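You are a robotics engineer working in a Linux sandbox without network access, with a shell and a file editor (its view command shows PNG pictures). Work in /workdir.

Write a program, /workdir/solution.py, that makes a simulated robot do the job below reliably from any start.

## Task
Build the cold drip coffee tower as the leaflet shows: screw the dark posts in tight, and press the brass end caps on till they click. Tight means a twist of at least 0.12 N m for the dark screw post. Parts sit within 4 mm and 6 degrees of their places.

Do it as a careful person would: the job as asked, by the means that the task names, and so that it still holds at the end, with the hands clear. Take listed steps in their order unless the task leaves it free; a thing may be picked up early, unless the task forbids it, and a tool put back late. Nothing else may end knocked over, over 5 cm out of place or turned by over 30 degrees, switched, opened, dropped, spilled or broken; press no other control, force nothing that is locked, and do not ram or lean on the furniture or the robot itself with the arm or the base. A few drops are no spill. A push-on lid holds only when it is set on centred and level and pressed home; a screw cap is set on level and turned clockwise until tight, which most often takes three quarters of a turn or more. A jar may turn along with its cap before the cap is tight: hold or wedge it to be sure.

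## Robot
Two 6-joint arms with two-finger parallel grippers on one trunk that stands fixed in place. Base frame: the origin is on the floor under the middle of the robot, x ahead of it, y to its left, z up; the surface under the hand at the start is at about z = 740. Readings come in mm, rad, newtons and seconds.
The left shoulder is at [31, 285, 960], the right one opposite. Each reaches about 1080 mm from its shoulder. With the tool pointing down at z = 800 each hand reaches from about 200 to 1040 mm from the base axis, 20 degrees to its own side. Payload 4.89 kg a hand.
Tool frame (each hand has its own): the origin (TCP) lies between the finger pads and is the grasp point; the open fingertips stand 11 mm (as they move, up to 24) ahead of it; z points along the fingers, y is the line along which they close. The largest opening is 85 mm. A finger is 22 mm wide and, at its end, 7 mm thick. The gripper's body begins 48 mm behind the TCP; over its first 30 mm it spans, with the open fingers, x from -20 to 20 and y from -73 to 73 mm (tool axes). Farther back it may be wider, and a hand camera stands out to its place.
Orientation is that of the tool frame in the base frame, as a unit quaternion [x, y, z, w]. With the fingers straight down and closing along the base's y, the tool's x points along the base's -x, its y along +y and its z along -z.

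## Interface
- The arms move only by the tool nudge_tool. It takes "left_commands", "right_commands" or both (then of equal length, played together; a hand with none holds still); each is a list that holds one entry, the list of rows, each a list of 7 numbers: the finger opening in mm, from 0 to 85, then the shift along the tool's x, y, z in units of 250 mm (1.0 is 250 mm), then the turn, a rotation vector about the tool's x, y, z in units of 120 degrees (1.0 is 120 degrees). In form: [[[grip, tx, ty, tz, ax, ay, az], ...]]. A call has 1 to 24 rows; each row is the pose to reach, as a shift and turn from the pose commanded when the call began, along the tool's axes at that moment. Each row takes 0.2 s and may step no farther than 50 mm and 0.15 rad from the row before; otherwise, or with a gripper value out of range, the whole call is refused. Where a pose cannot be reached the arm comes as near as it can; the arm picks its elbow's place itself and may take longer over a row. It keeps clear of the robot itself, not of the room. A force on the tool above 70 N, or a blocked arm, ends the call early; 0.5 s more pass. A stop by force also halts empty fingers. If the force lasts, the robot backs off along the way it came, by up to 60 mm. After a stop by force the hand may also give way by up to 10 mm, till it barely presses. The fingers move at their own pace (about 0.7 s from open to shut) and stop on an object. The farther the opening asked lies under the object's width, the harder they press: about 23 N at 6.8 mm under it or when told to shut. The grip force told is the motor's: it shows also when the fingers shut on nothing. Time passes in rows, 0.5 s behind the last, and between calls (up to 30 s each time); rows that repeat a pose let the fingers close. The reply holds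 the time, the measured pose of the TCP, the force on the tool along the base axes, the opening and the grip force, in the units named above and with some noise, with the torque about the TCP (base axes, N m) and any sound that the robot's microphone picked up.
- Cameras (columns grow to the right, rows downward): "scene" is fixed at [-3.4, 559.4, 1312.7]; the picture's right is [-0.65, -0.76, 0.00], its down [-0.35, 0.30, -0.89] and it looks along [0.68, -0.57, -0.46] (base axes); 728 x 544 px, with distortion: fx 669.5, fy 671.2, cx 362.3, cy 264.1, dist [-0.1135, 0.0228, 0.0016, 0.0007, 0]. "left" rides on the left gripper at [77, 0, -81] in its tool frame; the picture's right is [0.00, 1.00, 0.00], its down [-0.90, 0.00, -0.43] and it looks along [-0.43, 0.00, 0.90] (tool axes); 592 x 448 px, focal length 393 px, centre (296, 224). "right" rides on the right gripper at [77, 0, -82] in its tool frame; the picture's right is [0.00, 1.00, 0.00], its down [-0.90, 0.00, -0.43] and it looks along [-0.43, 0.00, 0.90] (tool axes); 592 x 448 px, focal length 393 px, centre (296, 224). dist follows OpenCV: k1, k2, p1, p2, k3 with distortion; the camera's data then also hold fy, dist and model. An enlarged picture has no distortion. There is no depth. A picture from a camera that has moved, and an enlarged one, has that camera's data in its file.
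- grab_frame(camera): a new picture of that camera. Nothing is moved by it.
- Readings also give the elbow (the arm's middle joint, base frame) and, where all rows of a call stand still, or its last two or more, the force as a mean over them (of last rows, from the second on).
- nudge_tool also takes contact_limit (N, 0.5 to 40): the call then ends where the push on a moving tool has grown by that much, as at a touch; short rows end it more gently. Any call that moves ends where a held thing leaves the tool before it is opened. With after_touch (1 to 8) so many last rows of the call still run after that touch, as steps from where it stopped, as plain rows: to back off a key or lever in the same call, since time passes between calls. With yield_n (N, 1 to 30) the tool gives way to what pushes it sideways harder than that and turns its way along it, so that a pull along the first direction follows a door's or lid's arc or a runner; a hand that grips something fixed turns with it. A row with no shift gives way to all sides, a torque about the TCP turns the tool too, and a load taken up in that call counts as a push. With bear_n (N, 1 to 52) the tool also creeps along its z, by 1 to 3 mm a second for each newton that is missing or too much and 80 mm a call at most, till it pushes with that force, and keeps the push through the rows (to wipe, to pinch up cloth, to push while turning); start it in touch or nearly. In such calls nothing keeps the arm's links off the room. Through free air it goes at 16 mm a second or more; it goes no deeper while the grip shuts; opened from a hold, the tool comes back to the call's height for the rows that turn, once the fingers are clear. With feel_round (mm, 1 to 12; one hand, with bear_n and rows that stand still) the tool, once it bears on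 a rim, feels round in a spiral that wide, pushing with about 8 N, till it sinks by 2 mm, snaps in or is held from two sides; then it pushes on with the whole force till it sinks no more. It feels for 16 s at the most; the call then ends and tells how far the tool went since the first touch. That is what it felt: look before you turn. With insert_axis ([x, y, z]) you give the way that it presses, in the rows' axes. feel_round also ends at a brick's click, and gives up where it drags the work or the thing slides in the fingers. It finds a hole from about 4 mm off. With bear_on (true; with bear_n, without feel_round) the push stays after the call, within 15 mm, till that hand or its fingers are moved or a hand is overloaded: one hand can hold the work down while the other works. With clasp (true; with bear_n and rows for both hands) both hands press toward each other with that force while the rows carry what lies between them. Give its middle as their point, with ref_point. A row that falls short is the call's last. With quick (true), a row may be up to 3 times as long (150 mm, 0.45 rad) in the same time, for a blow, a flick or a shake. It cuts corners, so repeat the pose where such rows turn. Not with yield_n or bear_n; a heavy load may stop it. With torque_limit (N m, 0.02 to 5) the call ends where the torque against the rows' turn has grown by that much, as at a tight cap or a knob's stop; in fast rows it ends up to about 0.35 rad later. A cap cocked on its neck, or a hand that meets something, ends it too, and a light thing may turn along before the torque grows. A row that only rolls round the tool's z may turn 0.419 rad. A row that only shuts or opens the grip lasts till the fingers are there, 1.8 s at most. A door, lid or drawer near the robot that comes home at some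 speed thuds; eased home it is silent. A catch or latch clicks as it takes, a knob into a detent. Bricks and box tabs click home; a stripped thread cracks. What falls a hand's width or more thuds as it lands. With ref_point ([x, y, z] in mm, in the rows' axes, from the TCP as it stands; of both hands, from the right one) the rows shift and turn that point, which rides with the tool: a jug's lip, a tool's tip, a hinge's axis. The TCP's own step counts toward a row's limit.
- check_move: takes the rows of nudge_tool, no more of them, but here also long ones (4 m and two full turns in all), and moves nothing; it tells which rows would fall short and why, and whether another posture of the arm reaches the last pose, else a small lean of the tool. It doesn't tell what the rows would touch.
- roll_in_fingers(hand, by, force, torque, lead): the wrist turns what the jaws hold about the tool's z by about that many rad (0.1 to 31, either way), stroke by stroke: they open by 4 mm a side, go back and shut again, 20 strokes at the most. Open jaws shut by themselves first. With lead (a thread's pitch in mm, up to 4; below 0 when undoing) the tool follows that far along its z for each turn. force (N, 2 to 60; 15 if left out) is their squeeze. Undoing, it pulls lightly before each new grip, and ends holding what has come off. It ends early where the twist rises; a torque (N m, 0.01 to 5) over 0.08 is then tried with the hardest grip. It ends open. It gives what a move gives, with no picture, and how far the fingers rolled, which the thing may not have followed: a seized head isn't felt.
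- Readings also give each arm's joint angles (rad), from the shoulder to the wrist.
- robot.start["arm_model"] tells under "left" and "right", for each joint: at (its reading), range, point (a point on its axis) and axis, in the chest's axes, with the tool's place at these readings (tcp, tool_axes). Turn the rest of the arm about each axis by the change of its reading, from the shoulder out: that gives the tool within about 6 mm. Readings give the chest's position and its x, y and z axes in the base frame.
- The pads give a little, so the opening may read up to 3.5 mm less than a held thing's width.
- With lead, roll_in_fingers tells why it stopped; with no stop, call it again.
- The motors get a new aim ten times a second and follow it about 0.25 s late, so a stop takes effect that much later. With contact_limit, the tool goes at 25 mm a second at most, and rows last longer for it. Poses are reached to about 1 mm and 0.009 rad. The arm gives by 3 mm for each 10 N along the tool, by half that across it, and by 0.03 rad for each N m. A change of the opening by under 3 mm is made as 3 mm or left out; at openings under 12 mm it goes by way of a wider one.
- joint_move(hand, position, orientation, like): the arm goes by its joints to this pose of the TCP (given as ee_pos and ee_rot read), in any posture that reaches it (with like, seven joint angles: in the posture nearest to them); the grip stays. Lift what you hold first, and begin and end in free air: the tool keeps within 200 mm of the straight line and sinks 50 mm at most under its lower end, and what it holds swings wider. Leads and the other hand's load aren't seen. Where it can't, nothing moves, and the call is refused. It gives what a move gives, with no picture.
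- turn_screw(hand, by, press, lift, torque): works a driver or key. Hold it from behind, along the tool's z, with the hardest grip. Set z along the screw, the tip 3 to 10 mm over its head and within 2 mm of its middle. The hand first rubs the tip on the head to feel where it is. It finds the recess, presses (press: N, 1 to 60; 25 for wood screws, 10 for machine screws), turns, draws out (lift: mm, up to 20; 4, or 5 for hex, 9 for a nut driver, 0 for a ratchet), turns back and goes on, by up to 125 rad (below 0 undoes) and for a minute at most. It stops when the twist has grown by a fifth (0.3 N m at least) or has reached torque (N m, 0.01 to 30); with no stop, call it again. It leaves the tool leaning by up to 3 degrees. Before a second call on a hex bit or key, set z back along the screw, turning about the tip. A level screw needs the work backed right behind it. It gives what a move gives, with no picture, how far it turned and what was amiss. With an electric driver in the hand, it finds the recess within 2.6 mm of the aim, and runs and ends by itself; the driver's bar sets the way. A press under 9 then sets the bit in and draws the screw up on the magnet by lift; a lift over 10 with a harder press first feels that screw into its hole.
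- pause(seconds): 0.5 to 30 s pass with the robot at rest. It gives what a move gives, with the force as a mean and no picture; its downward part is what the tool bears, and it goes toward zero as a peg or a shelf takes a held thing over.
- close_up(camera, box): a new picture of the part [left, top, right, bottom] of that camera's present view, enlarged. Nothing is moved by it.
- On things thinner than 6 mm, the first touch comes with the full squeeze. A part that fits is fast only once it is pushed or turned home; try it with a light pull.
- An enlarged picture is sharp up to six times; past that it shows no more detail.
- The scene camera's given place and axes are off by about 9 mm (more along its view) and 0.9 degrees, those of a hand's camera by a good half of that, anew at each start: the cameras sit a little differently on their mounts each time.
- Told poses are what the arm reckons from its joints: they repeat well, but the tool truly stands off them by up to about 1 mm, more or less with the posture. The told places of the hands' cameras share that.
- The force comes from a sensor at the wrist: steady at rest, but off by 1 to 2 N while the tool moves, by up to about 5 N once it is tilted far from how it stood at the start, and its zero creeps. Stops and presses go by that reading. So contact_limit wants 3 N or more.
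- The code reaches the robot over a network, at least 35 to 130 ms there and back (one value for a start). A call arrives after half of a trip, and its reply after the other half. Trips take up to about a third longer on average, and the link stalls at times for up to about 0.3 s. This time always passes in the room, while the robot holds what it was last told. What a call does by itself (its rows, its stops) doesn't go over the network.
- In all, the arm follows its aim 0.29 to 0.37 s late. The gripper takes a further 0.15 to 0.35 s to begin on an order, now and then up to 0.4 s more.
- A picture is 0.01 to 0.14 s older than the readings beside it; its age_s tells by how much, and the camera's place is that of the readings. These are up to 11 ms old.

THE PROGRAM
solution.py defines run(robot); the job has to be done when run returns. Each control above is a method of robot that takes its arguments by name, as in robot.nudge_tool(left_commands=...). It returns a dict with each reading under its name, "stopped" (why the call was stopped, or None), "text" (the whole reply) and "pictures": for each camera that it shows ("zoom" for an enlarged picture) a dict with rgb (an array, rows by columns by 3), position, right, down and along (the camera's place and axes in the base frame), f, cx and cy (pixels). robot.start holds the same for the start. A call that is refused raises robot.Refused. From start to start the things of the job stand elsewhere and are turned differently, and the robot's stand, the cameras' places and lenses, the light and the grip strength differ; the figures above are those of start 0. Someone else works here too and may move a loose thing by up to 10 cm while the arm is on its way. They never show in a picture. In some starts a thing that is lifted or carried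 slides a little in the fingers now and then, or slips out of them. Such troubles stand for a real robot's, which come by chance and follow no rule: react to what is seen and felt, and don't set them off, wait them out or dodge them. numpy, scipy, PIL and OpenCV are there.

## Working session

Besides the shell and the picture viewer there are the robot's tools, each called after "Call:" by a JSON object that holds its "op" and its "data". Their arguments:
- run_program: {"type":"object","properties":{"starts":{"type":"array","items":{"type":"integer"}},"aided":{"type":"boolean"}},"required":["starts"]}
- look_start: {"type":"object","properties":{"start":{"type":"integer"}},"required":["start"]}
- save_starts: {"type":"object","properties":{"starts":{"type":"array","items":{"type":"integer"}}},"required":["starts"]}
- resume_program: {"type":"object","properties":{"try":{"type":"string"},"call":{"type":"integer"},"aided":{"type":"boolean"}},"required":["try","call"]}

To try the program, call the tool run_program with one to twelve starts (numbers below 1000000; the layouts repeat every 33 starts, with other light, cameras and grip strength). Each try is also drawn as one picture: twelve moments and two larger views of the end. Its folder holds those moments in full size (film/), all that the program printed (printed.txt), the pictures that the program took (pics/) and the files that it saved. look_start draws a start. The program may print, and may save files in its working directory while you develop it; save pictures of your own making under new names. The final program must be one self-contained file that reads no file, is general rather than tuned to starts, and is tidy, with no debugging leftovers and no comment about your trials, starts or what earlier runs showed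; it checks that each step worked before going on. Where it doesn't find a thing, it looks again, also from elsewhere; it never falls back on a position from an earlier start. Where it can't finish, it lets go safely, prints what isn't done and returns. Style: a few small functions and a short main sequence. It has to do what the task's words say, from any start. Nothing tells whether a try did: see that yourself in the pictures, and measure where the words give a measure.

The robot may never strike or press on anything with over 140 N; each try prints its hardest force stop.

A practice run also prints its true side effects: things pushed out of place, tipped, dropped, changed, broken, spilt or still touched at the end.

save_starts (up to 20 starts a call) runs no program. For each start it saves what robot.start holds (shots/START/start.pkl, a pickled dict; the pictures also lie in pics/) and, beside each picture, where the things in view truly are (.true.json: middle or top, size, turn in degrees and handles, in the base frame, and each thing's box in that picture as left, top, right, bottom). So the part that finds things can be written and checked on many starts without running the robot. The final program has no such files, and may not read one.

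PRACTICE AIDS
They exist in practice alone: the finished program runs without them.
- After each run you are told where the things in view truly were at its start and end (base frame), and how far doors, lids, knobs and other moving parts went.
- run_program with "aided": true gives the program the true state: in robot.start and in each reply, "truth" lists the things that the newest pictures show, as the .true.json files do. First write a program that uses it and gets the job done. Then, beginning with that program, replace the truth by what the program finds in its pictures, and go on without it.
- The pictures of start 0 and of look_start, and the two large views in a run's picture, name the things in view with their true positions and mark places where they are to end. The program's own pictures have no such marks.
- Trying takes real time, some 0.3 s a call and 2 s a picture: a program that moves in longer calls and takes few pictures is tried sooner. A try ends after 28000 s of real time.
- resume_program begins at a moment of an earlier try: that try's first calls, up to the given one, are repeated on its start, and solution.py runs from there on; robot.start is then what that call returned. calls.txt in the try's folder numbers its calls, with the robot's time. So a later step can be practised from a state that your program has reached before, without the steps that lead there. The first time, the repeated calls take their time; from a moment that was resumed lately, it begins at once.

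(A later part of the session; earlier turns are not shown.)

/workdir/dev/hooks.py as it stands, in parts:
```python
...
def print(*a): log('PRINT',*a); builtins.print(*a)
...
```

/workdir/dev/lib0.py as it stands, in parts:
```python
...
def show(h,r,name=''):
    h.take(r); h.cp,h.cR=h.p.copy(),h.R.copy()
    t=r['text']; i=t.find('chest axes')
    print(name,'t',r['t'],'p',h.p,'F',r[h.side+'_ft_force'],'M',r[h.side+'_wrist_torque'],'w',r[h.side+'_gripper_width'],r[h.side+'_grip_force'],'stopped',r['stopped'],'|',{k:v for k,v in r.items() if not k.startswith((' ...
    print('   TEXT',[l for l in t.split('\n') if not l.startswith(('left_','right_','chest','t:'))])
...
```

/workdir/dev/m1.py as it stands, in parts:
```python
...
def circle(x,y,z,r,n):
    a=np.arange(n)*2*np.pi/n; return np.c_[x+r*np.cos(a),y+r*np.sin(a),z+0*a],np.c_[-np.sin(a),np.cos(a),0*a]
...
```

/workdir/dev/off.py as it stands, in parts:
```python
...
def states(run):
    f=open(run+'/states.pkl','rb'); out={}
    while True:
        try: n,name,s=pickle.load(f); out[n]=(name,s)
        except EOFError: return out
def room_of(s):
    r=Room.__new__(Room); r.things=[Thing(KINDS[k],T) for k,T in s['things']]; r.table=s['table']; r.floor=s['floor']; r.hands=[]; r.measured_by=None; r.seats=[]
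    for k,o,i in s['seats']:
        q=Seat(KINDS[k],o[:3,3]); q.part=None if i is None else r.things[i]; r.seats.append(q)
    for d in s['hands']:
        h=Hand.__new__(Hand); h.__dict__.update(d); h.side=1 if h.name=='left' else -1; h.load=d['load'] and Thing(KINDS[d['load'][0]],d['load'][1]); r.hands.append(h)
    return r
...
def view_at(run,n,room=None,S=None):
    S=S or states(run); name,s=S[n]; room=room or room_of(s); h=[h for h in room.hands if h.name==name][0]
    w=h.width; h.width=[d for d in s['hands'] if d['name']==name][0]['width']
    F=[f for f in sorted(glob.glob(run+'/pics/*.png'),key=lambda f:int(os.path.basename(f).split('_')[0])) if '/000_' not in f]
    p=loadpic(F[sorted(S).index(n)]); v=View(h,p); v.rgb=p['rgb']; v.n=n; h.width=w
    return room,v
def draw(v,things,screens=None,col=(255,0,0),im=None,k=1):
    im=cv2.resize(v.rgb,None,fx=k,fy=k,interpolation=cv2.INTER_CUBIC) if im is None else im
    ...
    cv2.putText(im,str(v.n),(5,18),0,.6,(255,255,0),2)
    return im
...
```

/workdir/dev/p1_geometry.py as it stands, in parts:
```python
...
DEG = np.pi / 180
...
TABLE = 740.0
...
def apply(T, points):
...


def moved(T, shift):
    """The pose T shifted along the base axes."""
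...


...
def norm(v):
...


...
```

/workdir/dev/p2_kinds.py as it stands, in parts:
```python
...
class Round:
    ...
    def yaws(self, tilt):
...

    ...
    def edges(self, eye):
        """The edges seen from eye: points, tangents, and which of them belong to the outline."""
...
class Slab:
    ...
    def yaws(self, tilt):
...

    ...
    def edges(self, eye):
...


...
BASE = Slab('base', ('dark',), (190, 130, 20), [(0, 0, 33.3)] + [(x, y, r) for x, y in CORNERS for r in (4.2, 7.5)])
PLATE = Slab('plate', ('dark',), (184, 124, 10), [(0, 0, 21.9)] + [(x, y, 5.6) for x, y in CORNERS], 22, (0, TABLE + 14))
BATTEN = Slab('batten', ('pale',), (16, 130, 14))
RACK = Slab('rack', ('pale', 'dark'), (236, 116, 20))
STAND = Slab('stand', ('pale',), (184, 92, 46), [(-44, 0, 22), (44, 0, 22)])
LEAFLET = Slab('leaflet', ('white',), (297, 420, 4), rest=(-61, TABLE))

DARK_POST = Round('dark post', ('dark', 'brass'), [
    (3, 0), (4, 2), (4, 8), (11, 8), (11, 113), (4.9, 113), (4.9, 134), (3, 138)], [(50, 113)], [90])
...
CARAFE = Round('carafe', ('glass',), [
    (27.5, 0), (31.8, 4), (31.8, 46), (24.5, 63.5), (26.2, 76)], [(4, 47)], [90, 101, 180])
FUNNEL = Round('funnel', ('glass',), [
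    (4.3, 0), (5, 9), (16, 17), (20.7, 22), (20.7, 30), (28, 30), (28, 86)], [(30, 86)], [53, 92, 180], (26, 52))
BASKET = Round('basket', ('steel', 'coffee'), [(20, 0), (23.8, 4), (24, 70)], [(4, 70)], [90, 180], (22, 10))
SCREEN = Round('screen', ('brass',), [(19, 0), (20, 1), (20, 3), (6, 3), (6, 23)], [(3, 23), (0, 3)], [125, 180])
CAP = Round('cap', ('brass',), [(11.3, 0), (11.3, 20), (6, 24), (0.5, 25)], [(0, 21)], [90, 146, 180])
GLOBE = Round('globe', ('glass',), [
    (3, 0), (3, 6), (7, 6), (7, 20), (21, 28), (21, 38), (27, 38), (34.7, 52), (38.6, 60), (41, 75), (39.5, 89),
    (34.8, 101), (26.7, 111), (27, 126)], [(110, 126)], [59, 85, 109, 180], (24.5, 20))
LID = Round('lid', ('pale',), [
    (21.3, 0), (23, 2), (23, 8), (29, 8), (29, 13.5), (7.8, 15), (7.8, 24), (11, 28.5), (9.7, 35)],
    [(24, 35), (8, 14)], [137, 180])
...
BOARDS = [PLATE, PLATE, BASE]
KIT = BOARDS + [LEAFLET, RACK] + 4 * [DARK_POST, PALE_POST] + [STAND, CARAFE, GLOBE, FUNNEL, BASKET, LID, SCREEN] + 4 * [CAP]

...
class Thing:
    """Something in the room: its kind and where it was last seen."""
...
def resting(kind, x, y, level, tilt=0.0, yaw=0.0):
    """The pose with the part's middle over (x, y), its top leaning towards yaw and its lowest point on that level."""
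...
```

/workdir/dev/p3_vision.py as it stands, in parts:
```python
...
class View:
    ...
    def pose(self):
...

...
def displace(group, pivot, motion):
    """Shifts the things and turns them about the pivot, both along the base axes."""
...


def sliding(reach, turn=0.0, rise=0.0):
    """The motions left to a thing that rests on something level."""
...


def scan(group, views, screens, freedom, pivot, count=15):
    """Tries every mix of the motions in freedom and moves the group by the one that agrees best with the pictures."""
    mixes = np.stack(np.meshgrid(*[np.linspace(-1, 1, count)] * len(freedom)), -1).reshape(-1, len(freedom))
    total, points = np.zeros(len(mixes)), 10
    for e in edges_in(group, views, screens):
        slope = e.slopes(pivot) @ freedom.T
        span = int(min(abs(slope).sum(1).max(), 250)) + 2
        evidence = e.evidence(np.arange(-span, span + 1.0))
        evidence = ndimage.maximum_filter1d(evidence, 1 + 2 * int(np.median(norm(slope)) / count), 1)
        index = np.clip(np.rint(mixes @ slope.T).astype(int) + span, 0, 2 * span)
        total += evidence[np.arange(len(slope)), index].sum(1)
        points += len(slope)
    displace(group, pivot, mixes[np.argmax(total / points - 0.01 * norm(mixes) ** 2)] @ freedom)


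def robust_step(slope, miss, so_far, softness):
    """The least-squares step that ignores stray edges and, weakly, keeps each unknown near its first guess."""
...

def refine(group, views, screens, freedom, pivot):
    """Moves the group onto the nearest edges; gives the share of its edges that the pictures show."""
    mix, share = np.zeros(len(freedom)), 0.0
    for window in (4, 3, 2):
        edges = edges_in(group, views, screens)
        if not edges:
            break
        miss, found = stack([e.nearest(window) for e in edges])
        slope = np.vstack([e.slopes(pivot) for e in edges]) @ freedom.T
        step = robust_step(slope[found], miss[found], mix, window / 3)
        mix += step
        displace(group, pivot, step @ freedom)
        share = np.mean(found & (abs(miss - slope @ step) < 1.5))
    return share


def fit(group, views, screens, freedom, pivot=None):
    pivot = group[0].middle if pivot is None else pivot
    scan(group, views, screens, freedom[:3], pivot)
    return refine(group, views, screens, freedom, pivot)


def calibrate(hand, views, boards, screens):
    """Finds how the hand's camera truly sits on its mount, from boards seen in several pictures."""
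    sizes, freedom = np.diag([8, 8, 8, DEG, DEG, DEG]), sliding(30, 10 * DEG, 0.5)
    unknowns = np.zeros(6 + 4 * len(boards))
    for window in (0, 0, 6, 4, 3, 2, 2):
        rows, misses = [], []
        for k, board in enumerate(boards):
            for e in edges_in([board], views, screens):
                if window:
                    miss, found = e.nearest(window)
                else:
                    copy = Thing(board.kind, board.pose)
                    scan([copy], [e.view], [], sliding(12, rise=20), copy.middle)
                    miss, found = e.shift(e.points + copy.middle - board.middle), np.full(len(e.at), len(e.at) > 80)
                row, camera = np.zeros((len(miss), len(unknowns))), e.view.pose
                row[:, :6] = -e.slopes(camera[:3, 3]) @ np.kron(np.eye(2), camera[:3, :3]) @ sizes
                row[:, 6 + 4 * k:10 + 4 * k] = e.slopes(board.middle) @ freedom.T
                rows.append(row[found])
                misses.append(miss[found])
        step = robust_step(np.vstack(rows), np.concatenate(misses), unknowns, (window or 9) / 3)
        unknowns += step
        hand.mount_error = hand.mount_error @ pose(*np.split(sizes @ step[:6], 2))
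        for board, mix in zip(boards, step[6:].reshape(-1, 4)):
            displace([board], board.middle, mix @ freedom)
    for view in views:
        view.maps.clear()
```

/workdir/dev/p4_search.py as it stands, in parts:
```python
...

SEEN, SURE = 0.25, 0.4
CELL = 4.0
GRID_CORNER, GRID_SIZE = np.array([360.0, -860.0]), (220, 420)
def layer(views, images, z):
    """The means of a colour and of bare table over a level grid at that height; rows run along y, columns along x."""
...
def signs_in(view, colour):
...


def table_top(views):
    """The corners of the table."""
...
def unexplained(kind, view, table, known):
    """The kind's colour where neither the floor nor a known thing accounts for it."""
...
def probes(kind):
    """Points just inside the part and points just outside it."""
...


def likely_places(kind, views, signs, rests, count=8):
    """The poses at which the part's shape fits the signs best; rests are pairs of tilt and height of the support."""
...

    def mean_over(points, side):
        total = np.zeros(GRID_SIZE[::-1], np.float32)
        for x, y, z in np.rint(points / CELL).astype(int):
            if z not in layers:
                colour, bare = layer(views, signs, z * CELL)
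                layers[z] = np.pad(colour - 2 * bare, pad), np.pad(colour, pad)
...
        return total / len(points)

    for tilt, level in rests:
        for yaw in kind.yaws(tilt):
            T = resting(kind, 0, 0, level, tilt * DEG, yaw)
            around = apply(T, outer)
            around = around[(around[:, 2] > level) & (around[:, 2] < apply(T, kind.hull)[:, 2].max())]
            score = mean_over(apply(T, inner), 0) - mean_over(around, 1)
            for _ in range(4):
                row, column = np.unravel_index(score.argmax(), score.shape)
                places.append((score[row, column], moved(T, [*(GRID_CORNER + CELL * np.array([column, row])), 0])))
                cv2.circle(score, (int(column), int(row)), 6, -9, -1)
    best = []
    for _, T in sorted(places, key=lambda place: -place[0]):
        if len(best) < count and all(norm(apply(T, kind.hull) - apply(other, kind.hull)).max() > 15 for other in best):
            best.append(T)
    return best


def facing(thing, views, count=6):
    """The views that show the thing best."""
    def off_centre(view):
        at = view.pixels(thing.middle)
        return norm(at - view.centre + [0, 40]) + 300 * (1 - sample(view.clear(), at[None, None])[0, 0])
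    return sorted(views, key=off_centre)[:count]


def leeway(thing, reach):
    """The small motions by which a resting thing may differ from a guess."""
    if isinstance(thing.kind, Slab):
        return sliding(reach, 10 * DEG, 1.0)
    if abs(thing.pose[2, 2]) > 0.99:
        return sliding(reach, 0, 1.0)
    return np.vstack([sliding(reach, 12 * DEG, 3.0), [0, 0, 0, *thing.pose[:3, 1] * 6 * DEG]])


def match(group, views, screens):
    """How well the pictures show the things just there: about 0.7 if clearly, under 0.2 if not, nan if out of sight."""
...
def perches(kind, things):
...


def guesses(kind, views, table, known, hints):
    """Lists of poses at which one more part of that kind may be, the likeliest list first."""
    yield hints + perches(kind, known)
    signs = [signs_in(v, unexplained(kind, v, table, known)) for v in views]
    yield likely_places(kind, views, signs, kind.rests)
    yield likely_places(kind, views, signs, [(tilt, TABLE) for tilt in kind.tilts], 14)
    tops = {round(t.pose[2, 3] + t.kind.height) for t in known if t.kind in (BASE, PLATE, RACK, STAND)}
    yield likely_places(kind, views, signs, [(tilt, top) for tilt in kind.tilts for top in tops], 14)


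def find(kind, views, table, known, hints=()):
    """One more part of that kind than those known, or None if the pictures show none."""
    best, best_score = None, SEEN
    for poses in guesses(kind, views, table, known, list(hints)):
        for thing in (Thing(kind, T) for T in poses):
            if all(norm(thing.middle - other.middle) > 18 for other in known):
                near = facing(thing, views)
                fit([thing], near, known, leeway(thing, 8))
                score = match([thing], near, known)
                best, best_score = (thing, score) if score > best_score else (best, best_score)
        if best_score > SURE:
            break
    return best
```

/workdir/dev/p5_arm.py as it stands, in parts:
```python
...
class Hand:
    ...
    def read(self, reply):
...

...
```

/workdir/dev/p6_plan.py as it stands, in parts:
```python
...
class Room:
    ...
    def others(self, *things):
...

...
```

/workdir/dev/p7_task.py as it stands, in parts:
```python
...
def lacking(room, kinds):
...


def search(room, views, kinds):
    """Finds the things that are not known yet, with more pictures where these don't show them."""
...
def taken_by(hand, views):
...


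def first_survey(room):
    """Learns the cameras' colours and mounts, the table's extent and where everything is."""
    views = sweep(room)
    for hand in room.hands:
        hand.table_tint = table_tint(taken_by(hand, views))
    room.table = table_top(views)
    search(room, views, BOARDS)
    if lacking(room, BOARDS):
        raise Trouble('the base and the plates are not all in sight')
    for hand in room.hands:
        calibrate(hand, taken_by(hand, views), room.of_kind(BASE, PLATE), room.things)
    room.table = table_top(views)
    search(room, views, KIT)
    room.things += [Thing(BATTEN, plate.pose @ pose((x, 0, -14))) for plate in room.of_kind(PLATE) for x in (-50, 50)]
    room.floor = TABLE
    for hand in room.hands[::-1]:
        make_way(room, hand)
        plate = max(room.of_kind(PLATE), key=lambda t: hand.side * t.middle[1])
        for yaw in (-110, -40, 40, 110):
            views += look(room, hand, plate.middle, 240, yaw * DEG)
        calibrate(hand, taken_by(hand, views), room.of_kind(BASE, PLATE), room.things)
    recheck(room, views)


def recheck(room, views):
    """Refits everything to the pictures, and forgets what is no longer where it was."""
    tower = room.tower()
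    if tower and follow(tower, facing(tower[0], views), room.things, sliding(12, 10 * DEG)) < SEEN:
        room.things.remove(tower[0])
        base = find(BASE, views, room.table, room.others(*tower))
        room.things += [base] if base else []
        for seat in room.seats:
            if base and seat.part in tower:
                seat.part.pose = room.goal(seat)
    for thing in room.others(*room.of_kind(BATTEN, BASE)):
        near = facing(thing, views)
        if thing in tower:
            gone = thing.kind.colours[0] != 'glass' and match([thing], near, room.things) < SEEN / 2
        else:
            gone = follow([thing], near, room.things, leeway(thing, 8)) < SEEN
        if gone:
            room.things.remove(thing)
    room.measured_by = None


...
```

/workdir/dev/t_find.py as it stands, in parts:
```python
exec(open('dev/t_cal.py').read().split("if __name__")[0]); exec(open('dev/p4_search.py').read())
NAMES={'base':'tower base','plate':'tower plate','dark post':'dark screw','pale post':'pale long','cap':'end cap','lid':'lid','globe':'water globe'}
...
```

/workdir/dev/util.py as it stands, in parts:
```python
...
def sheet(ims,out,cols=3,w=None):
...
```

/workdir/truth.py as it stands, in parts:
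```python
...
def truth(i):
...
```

View /workdir/pics/m.png

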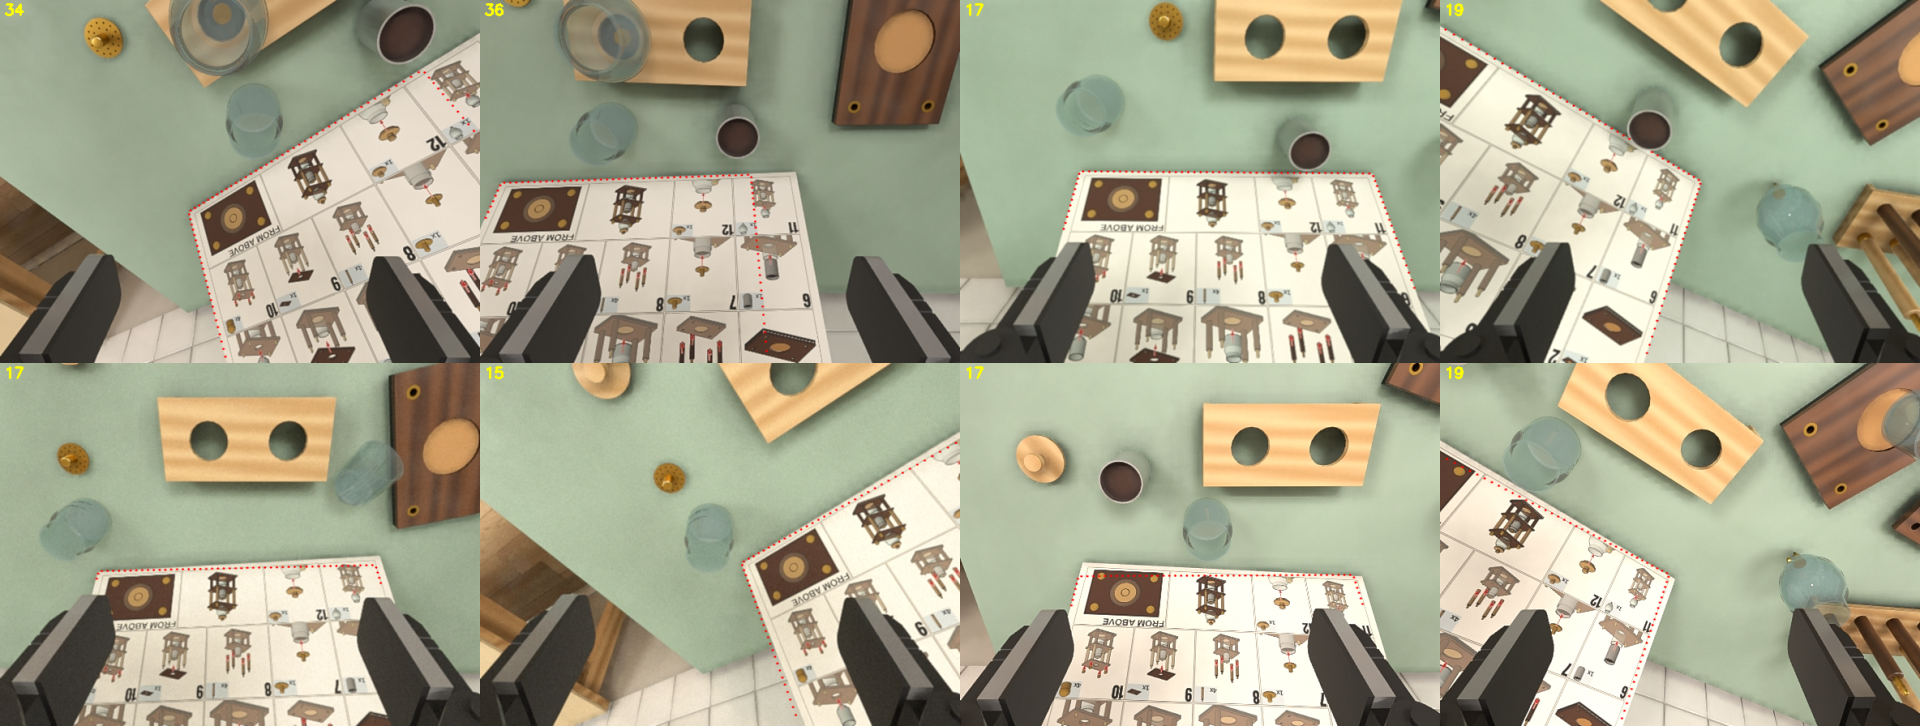

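```bash
cd /workdir; python - <<'EOF'
s=open('dev/p3_vision.py').read()
s=s.replace('''    """Tries every mix of the motions in freedom and moves the group by the one that agrees best with the pictures."""''','''    """Tries every mix of the motions in freedom; moves the group by the one that agrees best, and gives its score."""''')
s=s.replace('''    displace(group, pivot, mixes[np.argmax(total / points - 0.01 * norm(mixes) ** 2)] @ freedom)
''','''    scores = total / points - 0.01 * norm(mixes) ** 2
    displace(group, pivot, mixes[scores.argmax()] @ freedom)
    return scores.max()
''')
s=s.replace("scan([copy], [e.view], [], sliding(12, rise=20), copy.middle)","scan([copy], [e.view], [], sliding(16, rise=20), copy.middle, 17)")
s=s.replace('''    """Moves the group onto the nearest edges; gives the share of its edges that the pictures show."""
    mix, share = np.zeros(len(freedom)), 0.0''','''    """Moves the group onto the nearest edges."""
    mix = np.zeros(len(freedom))''')
s=s.replace('''        share = np.mean(found & (abs(miss - slope @ step) < 1.5))
    return share
''','')
s=s.replace("    return refine(group, views, screens, freedom, pivot)","    refine(group, views, screens, freedom, pivot)")
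s=s.replace("        step = robust_step(np.vstack(rows), np.concatenate(misses)","        if not rows:\n            return\n        step = robust_step(np.vstack(rows), np.concatenate(misses)")
open('dev/p3_vision.py','w').write(s)
s=open('dev/p2_kinds.py').read()
s=s.replace("rest=(-61, TABLE)","rest=(-60, TABLE)")
s=s.replace("[STAND, CARAFE, GLOBE, FUNNEL, BASKET, LID, SCREEN]","[STAND, BASKET, CARAFE, GLOBE, FUNNEL, LID, SCREEN]")
open('dev/p2_kinds.py','w').write(s)
s=open('dev/p4_search.py').read()
s=s.replace("SEEN, SURE = 0.25, 0.4","SEEN, FOUND, SURE = 0.25, 0.35, 0.45     # matches that confirm a thing, that find one, and that end the search")
a=s.index('def likely_places'); b=s.index('def facing')
s=s[:a]+'''def likely_places(kind, views, table, known, rests, count):
    """The poses at which the part's shape fits its colour best; rests are pairs of tilt and height of the support."""
    signs = [signs_in(view, unexplained(kind, view, table, known)) for view in views]
    layers, places, (inner, outer), pad = {}, [], probes(kind), 70

    def mean_over(points, side):
        total = np.zeros(GRID_SIZE[::-1], np.float32)
        for x, y, z in np.rint(points / CELL).astype(int):
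            if z not in layers:
                colour, bare = layer(views, signs, z * CELL)
                layers[z] = np.pad(colour - 2 * bare, pad), np.pad(colour, pad)
            total += layers[z][side][pad + y:pad + y + GRID_SIZE[1], pad + x:pad + x + GRID_SIZE[0]]
        return total / len(points)

    for tilt, level in rests:
        for yaw in kind.yaws(tilt):
            T = resting(kind, 0, 0, level, tilt * DEG, yaw)
            around = apply(T, outer)
            around = around[(around[:, 2] > level) & (around[:, 2] < apply(T, kind.hull)[:, 2].max())]
            score = mean_over(apply(T, inner), 0) - mean_over(around, 1)
            for _ in range(3 if len(kind.yaws(tilt)) > 1 else 8):
                row, column = np.unravel_index(score.argmax(), score.shape)
                places.append((score[row, column], moved(T, [*(GRID_CORNER + CELL * np.array([column, row])), 0])))
                cv2.circle(score, (int(column), int(row)), 5, -9, -1)
    return [T for _, T in sorted(places, key=lambda place: -place[0])[:count]]


'''+s[b:]
s=s.replace("        return sliding(reach, 10 * DEG, 1.0)","        return sliding(reach * max(1, thing.kind.size / 100), 7 * DEG, 1.0)")
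a=s.index('def guesses')
s=s[:a]+'''def guesses(kind, views, table, known, hints):
    """Lists of poses at which one more part of that kind may be, the likeliest list first."""
    yield hints + perches(kind, known)
    yield likely_places(kind, views, table, known, kind.rests, 20)
    yield likely_places(kind, views, table, known, [(tilt, TABLE) for tilt in kind.tilts], 90)
    tops = {round(t.pose[2, 3] + t.kind.height, -1) for t in known if t.kind in (BASE, PLATE, RACK, STAND)}
    yield likely_places(kind, views, table, known, list(product(kind.tilts, tops)), 120)


def best_of(kind, poses, views, known):
    """The match of the best of these guesses once it is fitted, and that thing."""
    things = [t for t in (Thing(kind, T) for T in poses) if all(norm(t.middle - other.middle) > 18 for other in known)]
    things.sort(key=lambda t: -scan([t], facing(t, views, 4), known, leeway(t, 8)[:3], t.middle, 11))
    best = 0.0, None
    for thing in things[:5]:
        near = facing(thing, views)
        fit([thing], near, known, leeway(thing, 5))
        score = match([thing], near, known)
        best = (score, thing) if score > best[0] else best
    return best


def find(kind, views, table, known, hints):
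    """One more part of that kind than those known, or None if the pictures show none."""
    best = FOUND, None
    for poses in guesses(kind, views, table, known, hints):
        best = max(best, best_of(kind, poses, views, known), key=lambda found: found[0])
        if best[0] > SURE:
            break
    return best[1]
'''
open('dev/p4_search.py','w').write(s)
s=open('dev/p7_task.py').read()
s=s.replace('''    room.table = table_top(views)
    search(room, views, BOARDS)
''','''    room.table = table_top(views)
    for hand in room.hands:
        own = taken_by(hand, views)
        plate = best_of(PLATE, likely_places(PLATE, own, room.table, [], PLATE.rests, 20), own, [])[1]
        calibrate(hand, own, [plate] if plate else [], [])
    search(room, views, BOARDS)
''')
s=s.replace("base = find(BASE, views, room.table, room.others(*tower))","base = find(BASE, views, room.table, room.others(*tower), [])")
open('dev/p7_task.py','w').write(s)
EOF
cat > dev/t_survey.py <<'EOF'
exec(open('/workdir/dev/off.py').read())
NAMES={'base':'tower base','plate':'tower plate','dark post':'dark screw','pale post':'pale long','cap':'end cap','lid':'lid','globe':'water globe'}
def cmp(t,T):
    c=[x for x in T if NAMES.get(t.kind.name,t.kind.name) in x['name']]
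    if not c or t.kind in (CAP,DARK_POST): return ''
    d=min((t.middle-x['centre'] for x in c),key=norm)
    return '' if norm(d)<3.5 else '!%.0f'%norm(d)
for run in sys.argv[1:]:
    s=int(run.split('start')[1]); S=states(run); ns=sorted(S); room=room_of(S[ns[0]][1]); t0=time.time()
    V=[view_at(run,n,room,S)[1] for n in ns if S[n][1]['floor']>TABLE]; C=[view_at(run,n,room,S)[1] for n in ns if S[n][1]['floor']==TABLE][:8]
    calls=[V[:18],V[18:]]
    sweep=lambda room,again=False: (print('AGAIN') if again else None) or (calls.pop(0) if calls else [])
    look=lambda room,hand,*a: [C.pop(0)] if C else []
    make_way=lambda *a:0
    first_survey(room); T=truth(s%33)
    print(s,'%.0fs'%(time.time()-t0),[k.name for k in lacking(room,KIT)],' '.join('%s%.0f%s'%(t.kind.name[:3],100*match([t],facing(t,V[:18]),room.things),cmp(t,T)) for t in room.things if t.kind is not BATTEN),flush=True)
    pickle.dump(dict(S[ns[0]][1],things=[(t.kind.name,t.pose) for t in room.things],table=room.table,floor=TABLE,hands=[dict(d,mount_error=h.mount_error,table_tint=h.table_tint) for d,h in zip(S[ns[0]][1]['hands'],room.hands)]),open(f'/workdir/worlds/{s%33}.pkl','wb'))
    sheet([draw(v,room.things) for v in V[:18]],f'pics/f{s}.png',5,384)
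EOF
mkdir -p worlds; export OMP_NUM_THREADS=1; python dev/t_survey.py runs/016_start0 runs/016_start15 > /tmp/a 2>&1 & python dev/t_survey.py runs/016_start10 runs/016_start20 >/tmp/b 2>&1; wait; cat /tmp/a /tmp/b
```

```text
0 36s [] pla92 pla81 bas90 lea84 rac86 dar73 pal76 dar72 pal73 dar66 pal73 dar61 pal75 sta76 bas59!1026 car73 glo52 fun63 lid83 scr94 cap70 cap59 cap66 cap70
15 44s [] pla93 pla93 bas87 lea89 rac92 dar73 pal78 dar71 pal74 dar70 pal76 dar67 pal71 sta71 bas63!1017 car74 glo62 fun59 lid83 scr92 cap57 cap52 cap54 cap58
10 44s [] pla91 pla91 bas81 lea43 rac81 dar76 pal76 dar69 pal76 dar65 pal76 dar72 pal77 sta72 bas46!1253 car73 glo55 fun58 lid85 scr88 cap61 cap61 cap60 cap56
20 46s [] pla93 pla96 bas89 lea79 rac86 dar77 pal75 dar74 pal78 dar71 pal77 dar72 pal81 sta65 bas51!399 car71 glo59 fun55 lid85 scr92 cap59 cap65 cap64 cap67
```

```bash
cd /workdir; ls; ls dev; wc -l dev/p*.py; cat mk.sh
```

```text
__pycache__
dev
lg.sh
mk.sh
mont.py
pics
runs
shots
solution.py
start0
truth.py
worlds
hooks.py
lib0.py
m1.py
m2.py
off.py
old_p3.py
p1_geometry.py
p2_kinds.py
p3_vision.py
p4_search.py
p5_arm.py
p6_plan.py
p7_task.py
t_cal.py
t_find.py
t_fing.py
t_holds.py
t_leaf.py
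t_survey.py
util.py
x_survey.py
   68 dev/p1_geometry.py
  224 dev/p2_kinds.py
  240 dev/p3_vision.py
  152 dev/p4_search.py
  131 dev/p5_arm.py
  231 dev/p6_plan.py
  380 dev/p7_task.py
 1426 total
#!/bin/bash
# mk.sh [extra files...] : dev build ; mk.sh final : clean build
cd /workdir
if [ "$1" = final ]; then cat dev/p[1-7]_*.py > solution.py; else cat dev/p[1-7]_*.py dev/hooks.py "$@" > solution.py; fi
python -m py_compile solution.py && wc -l solution.py
```

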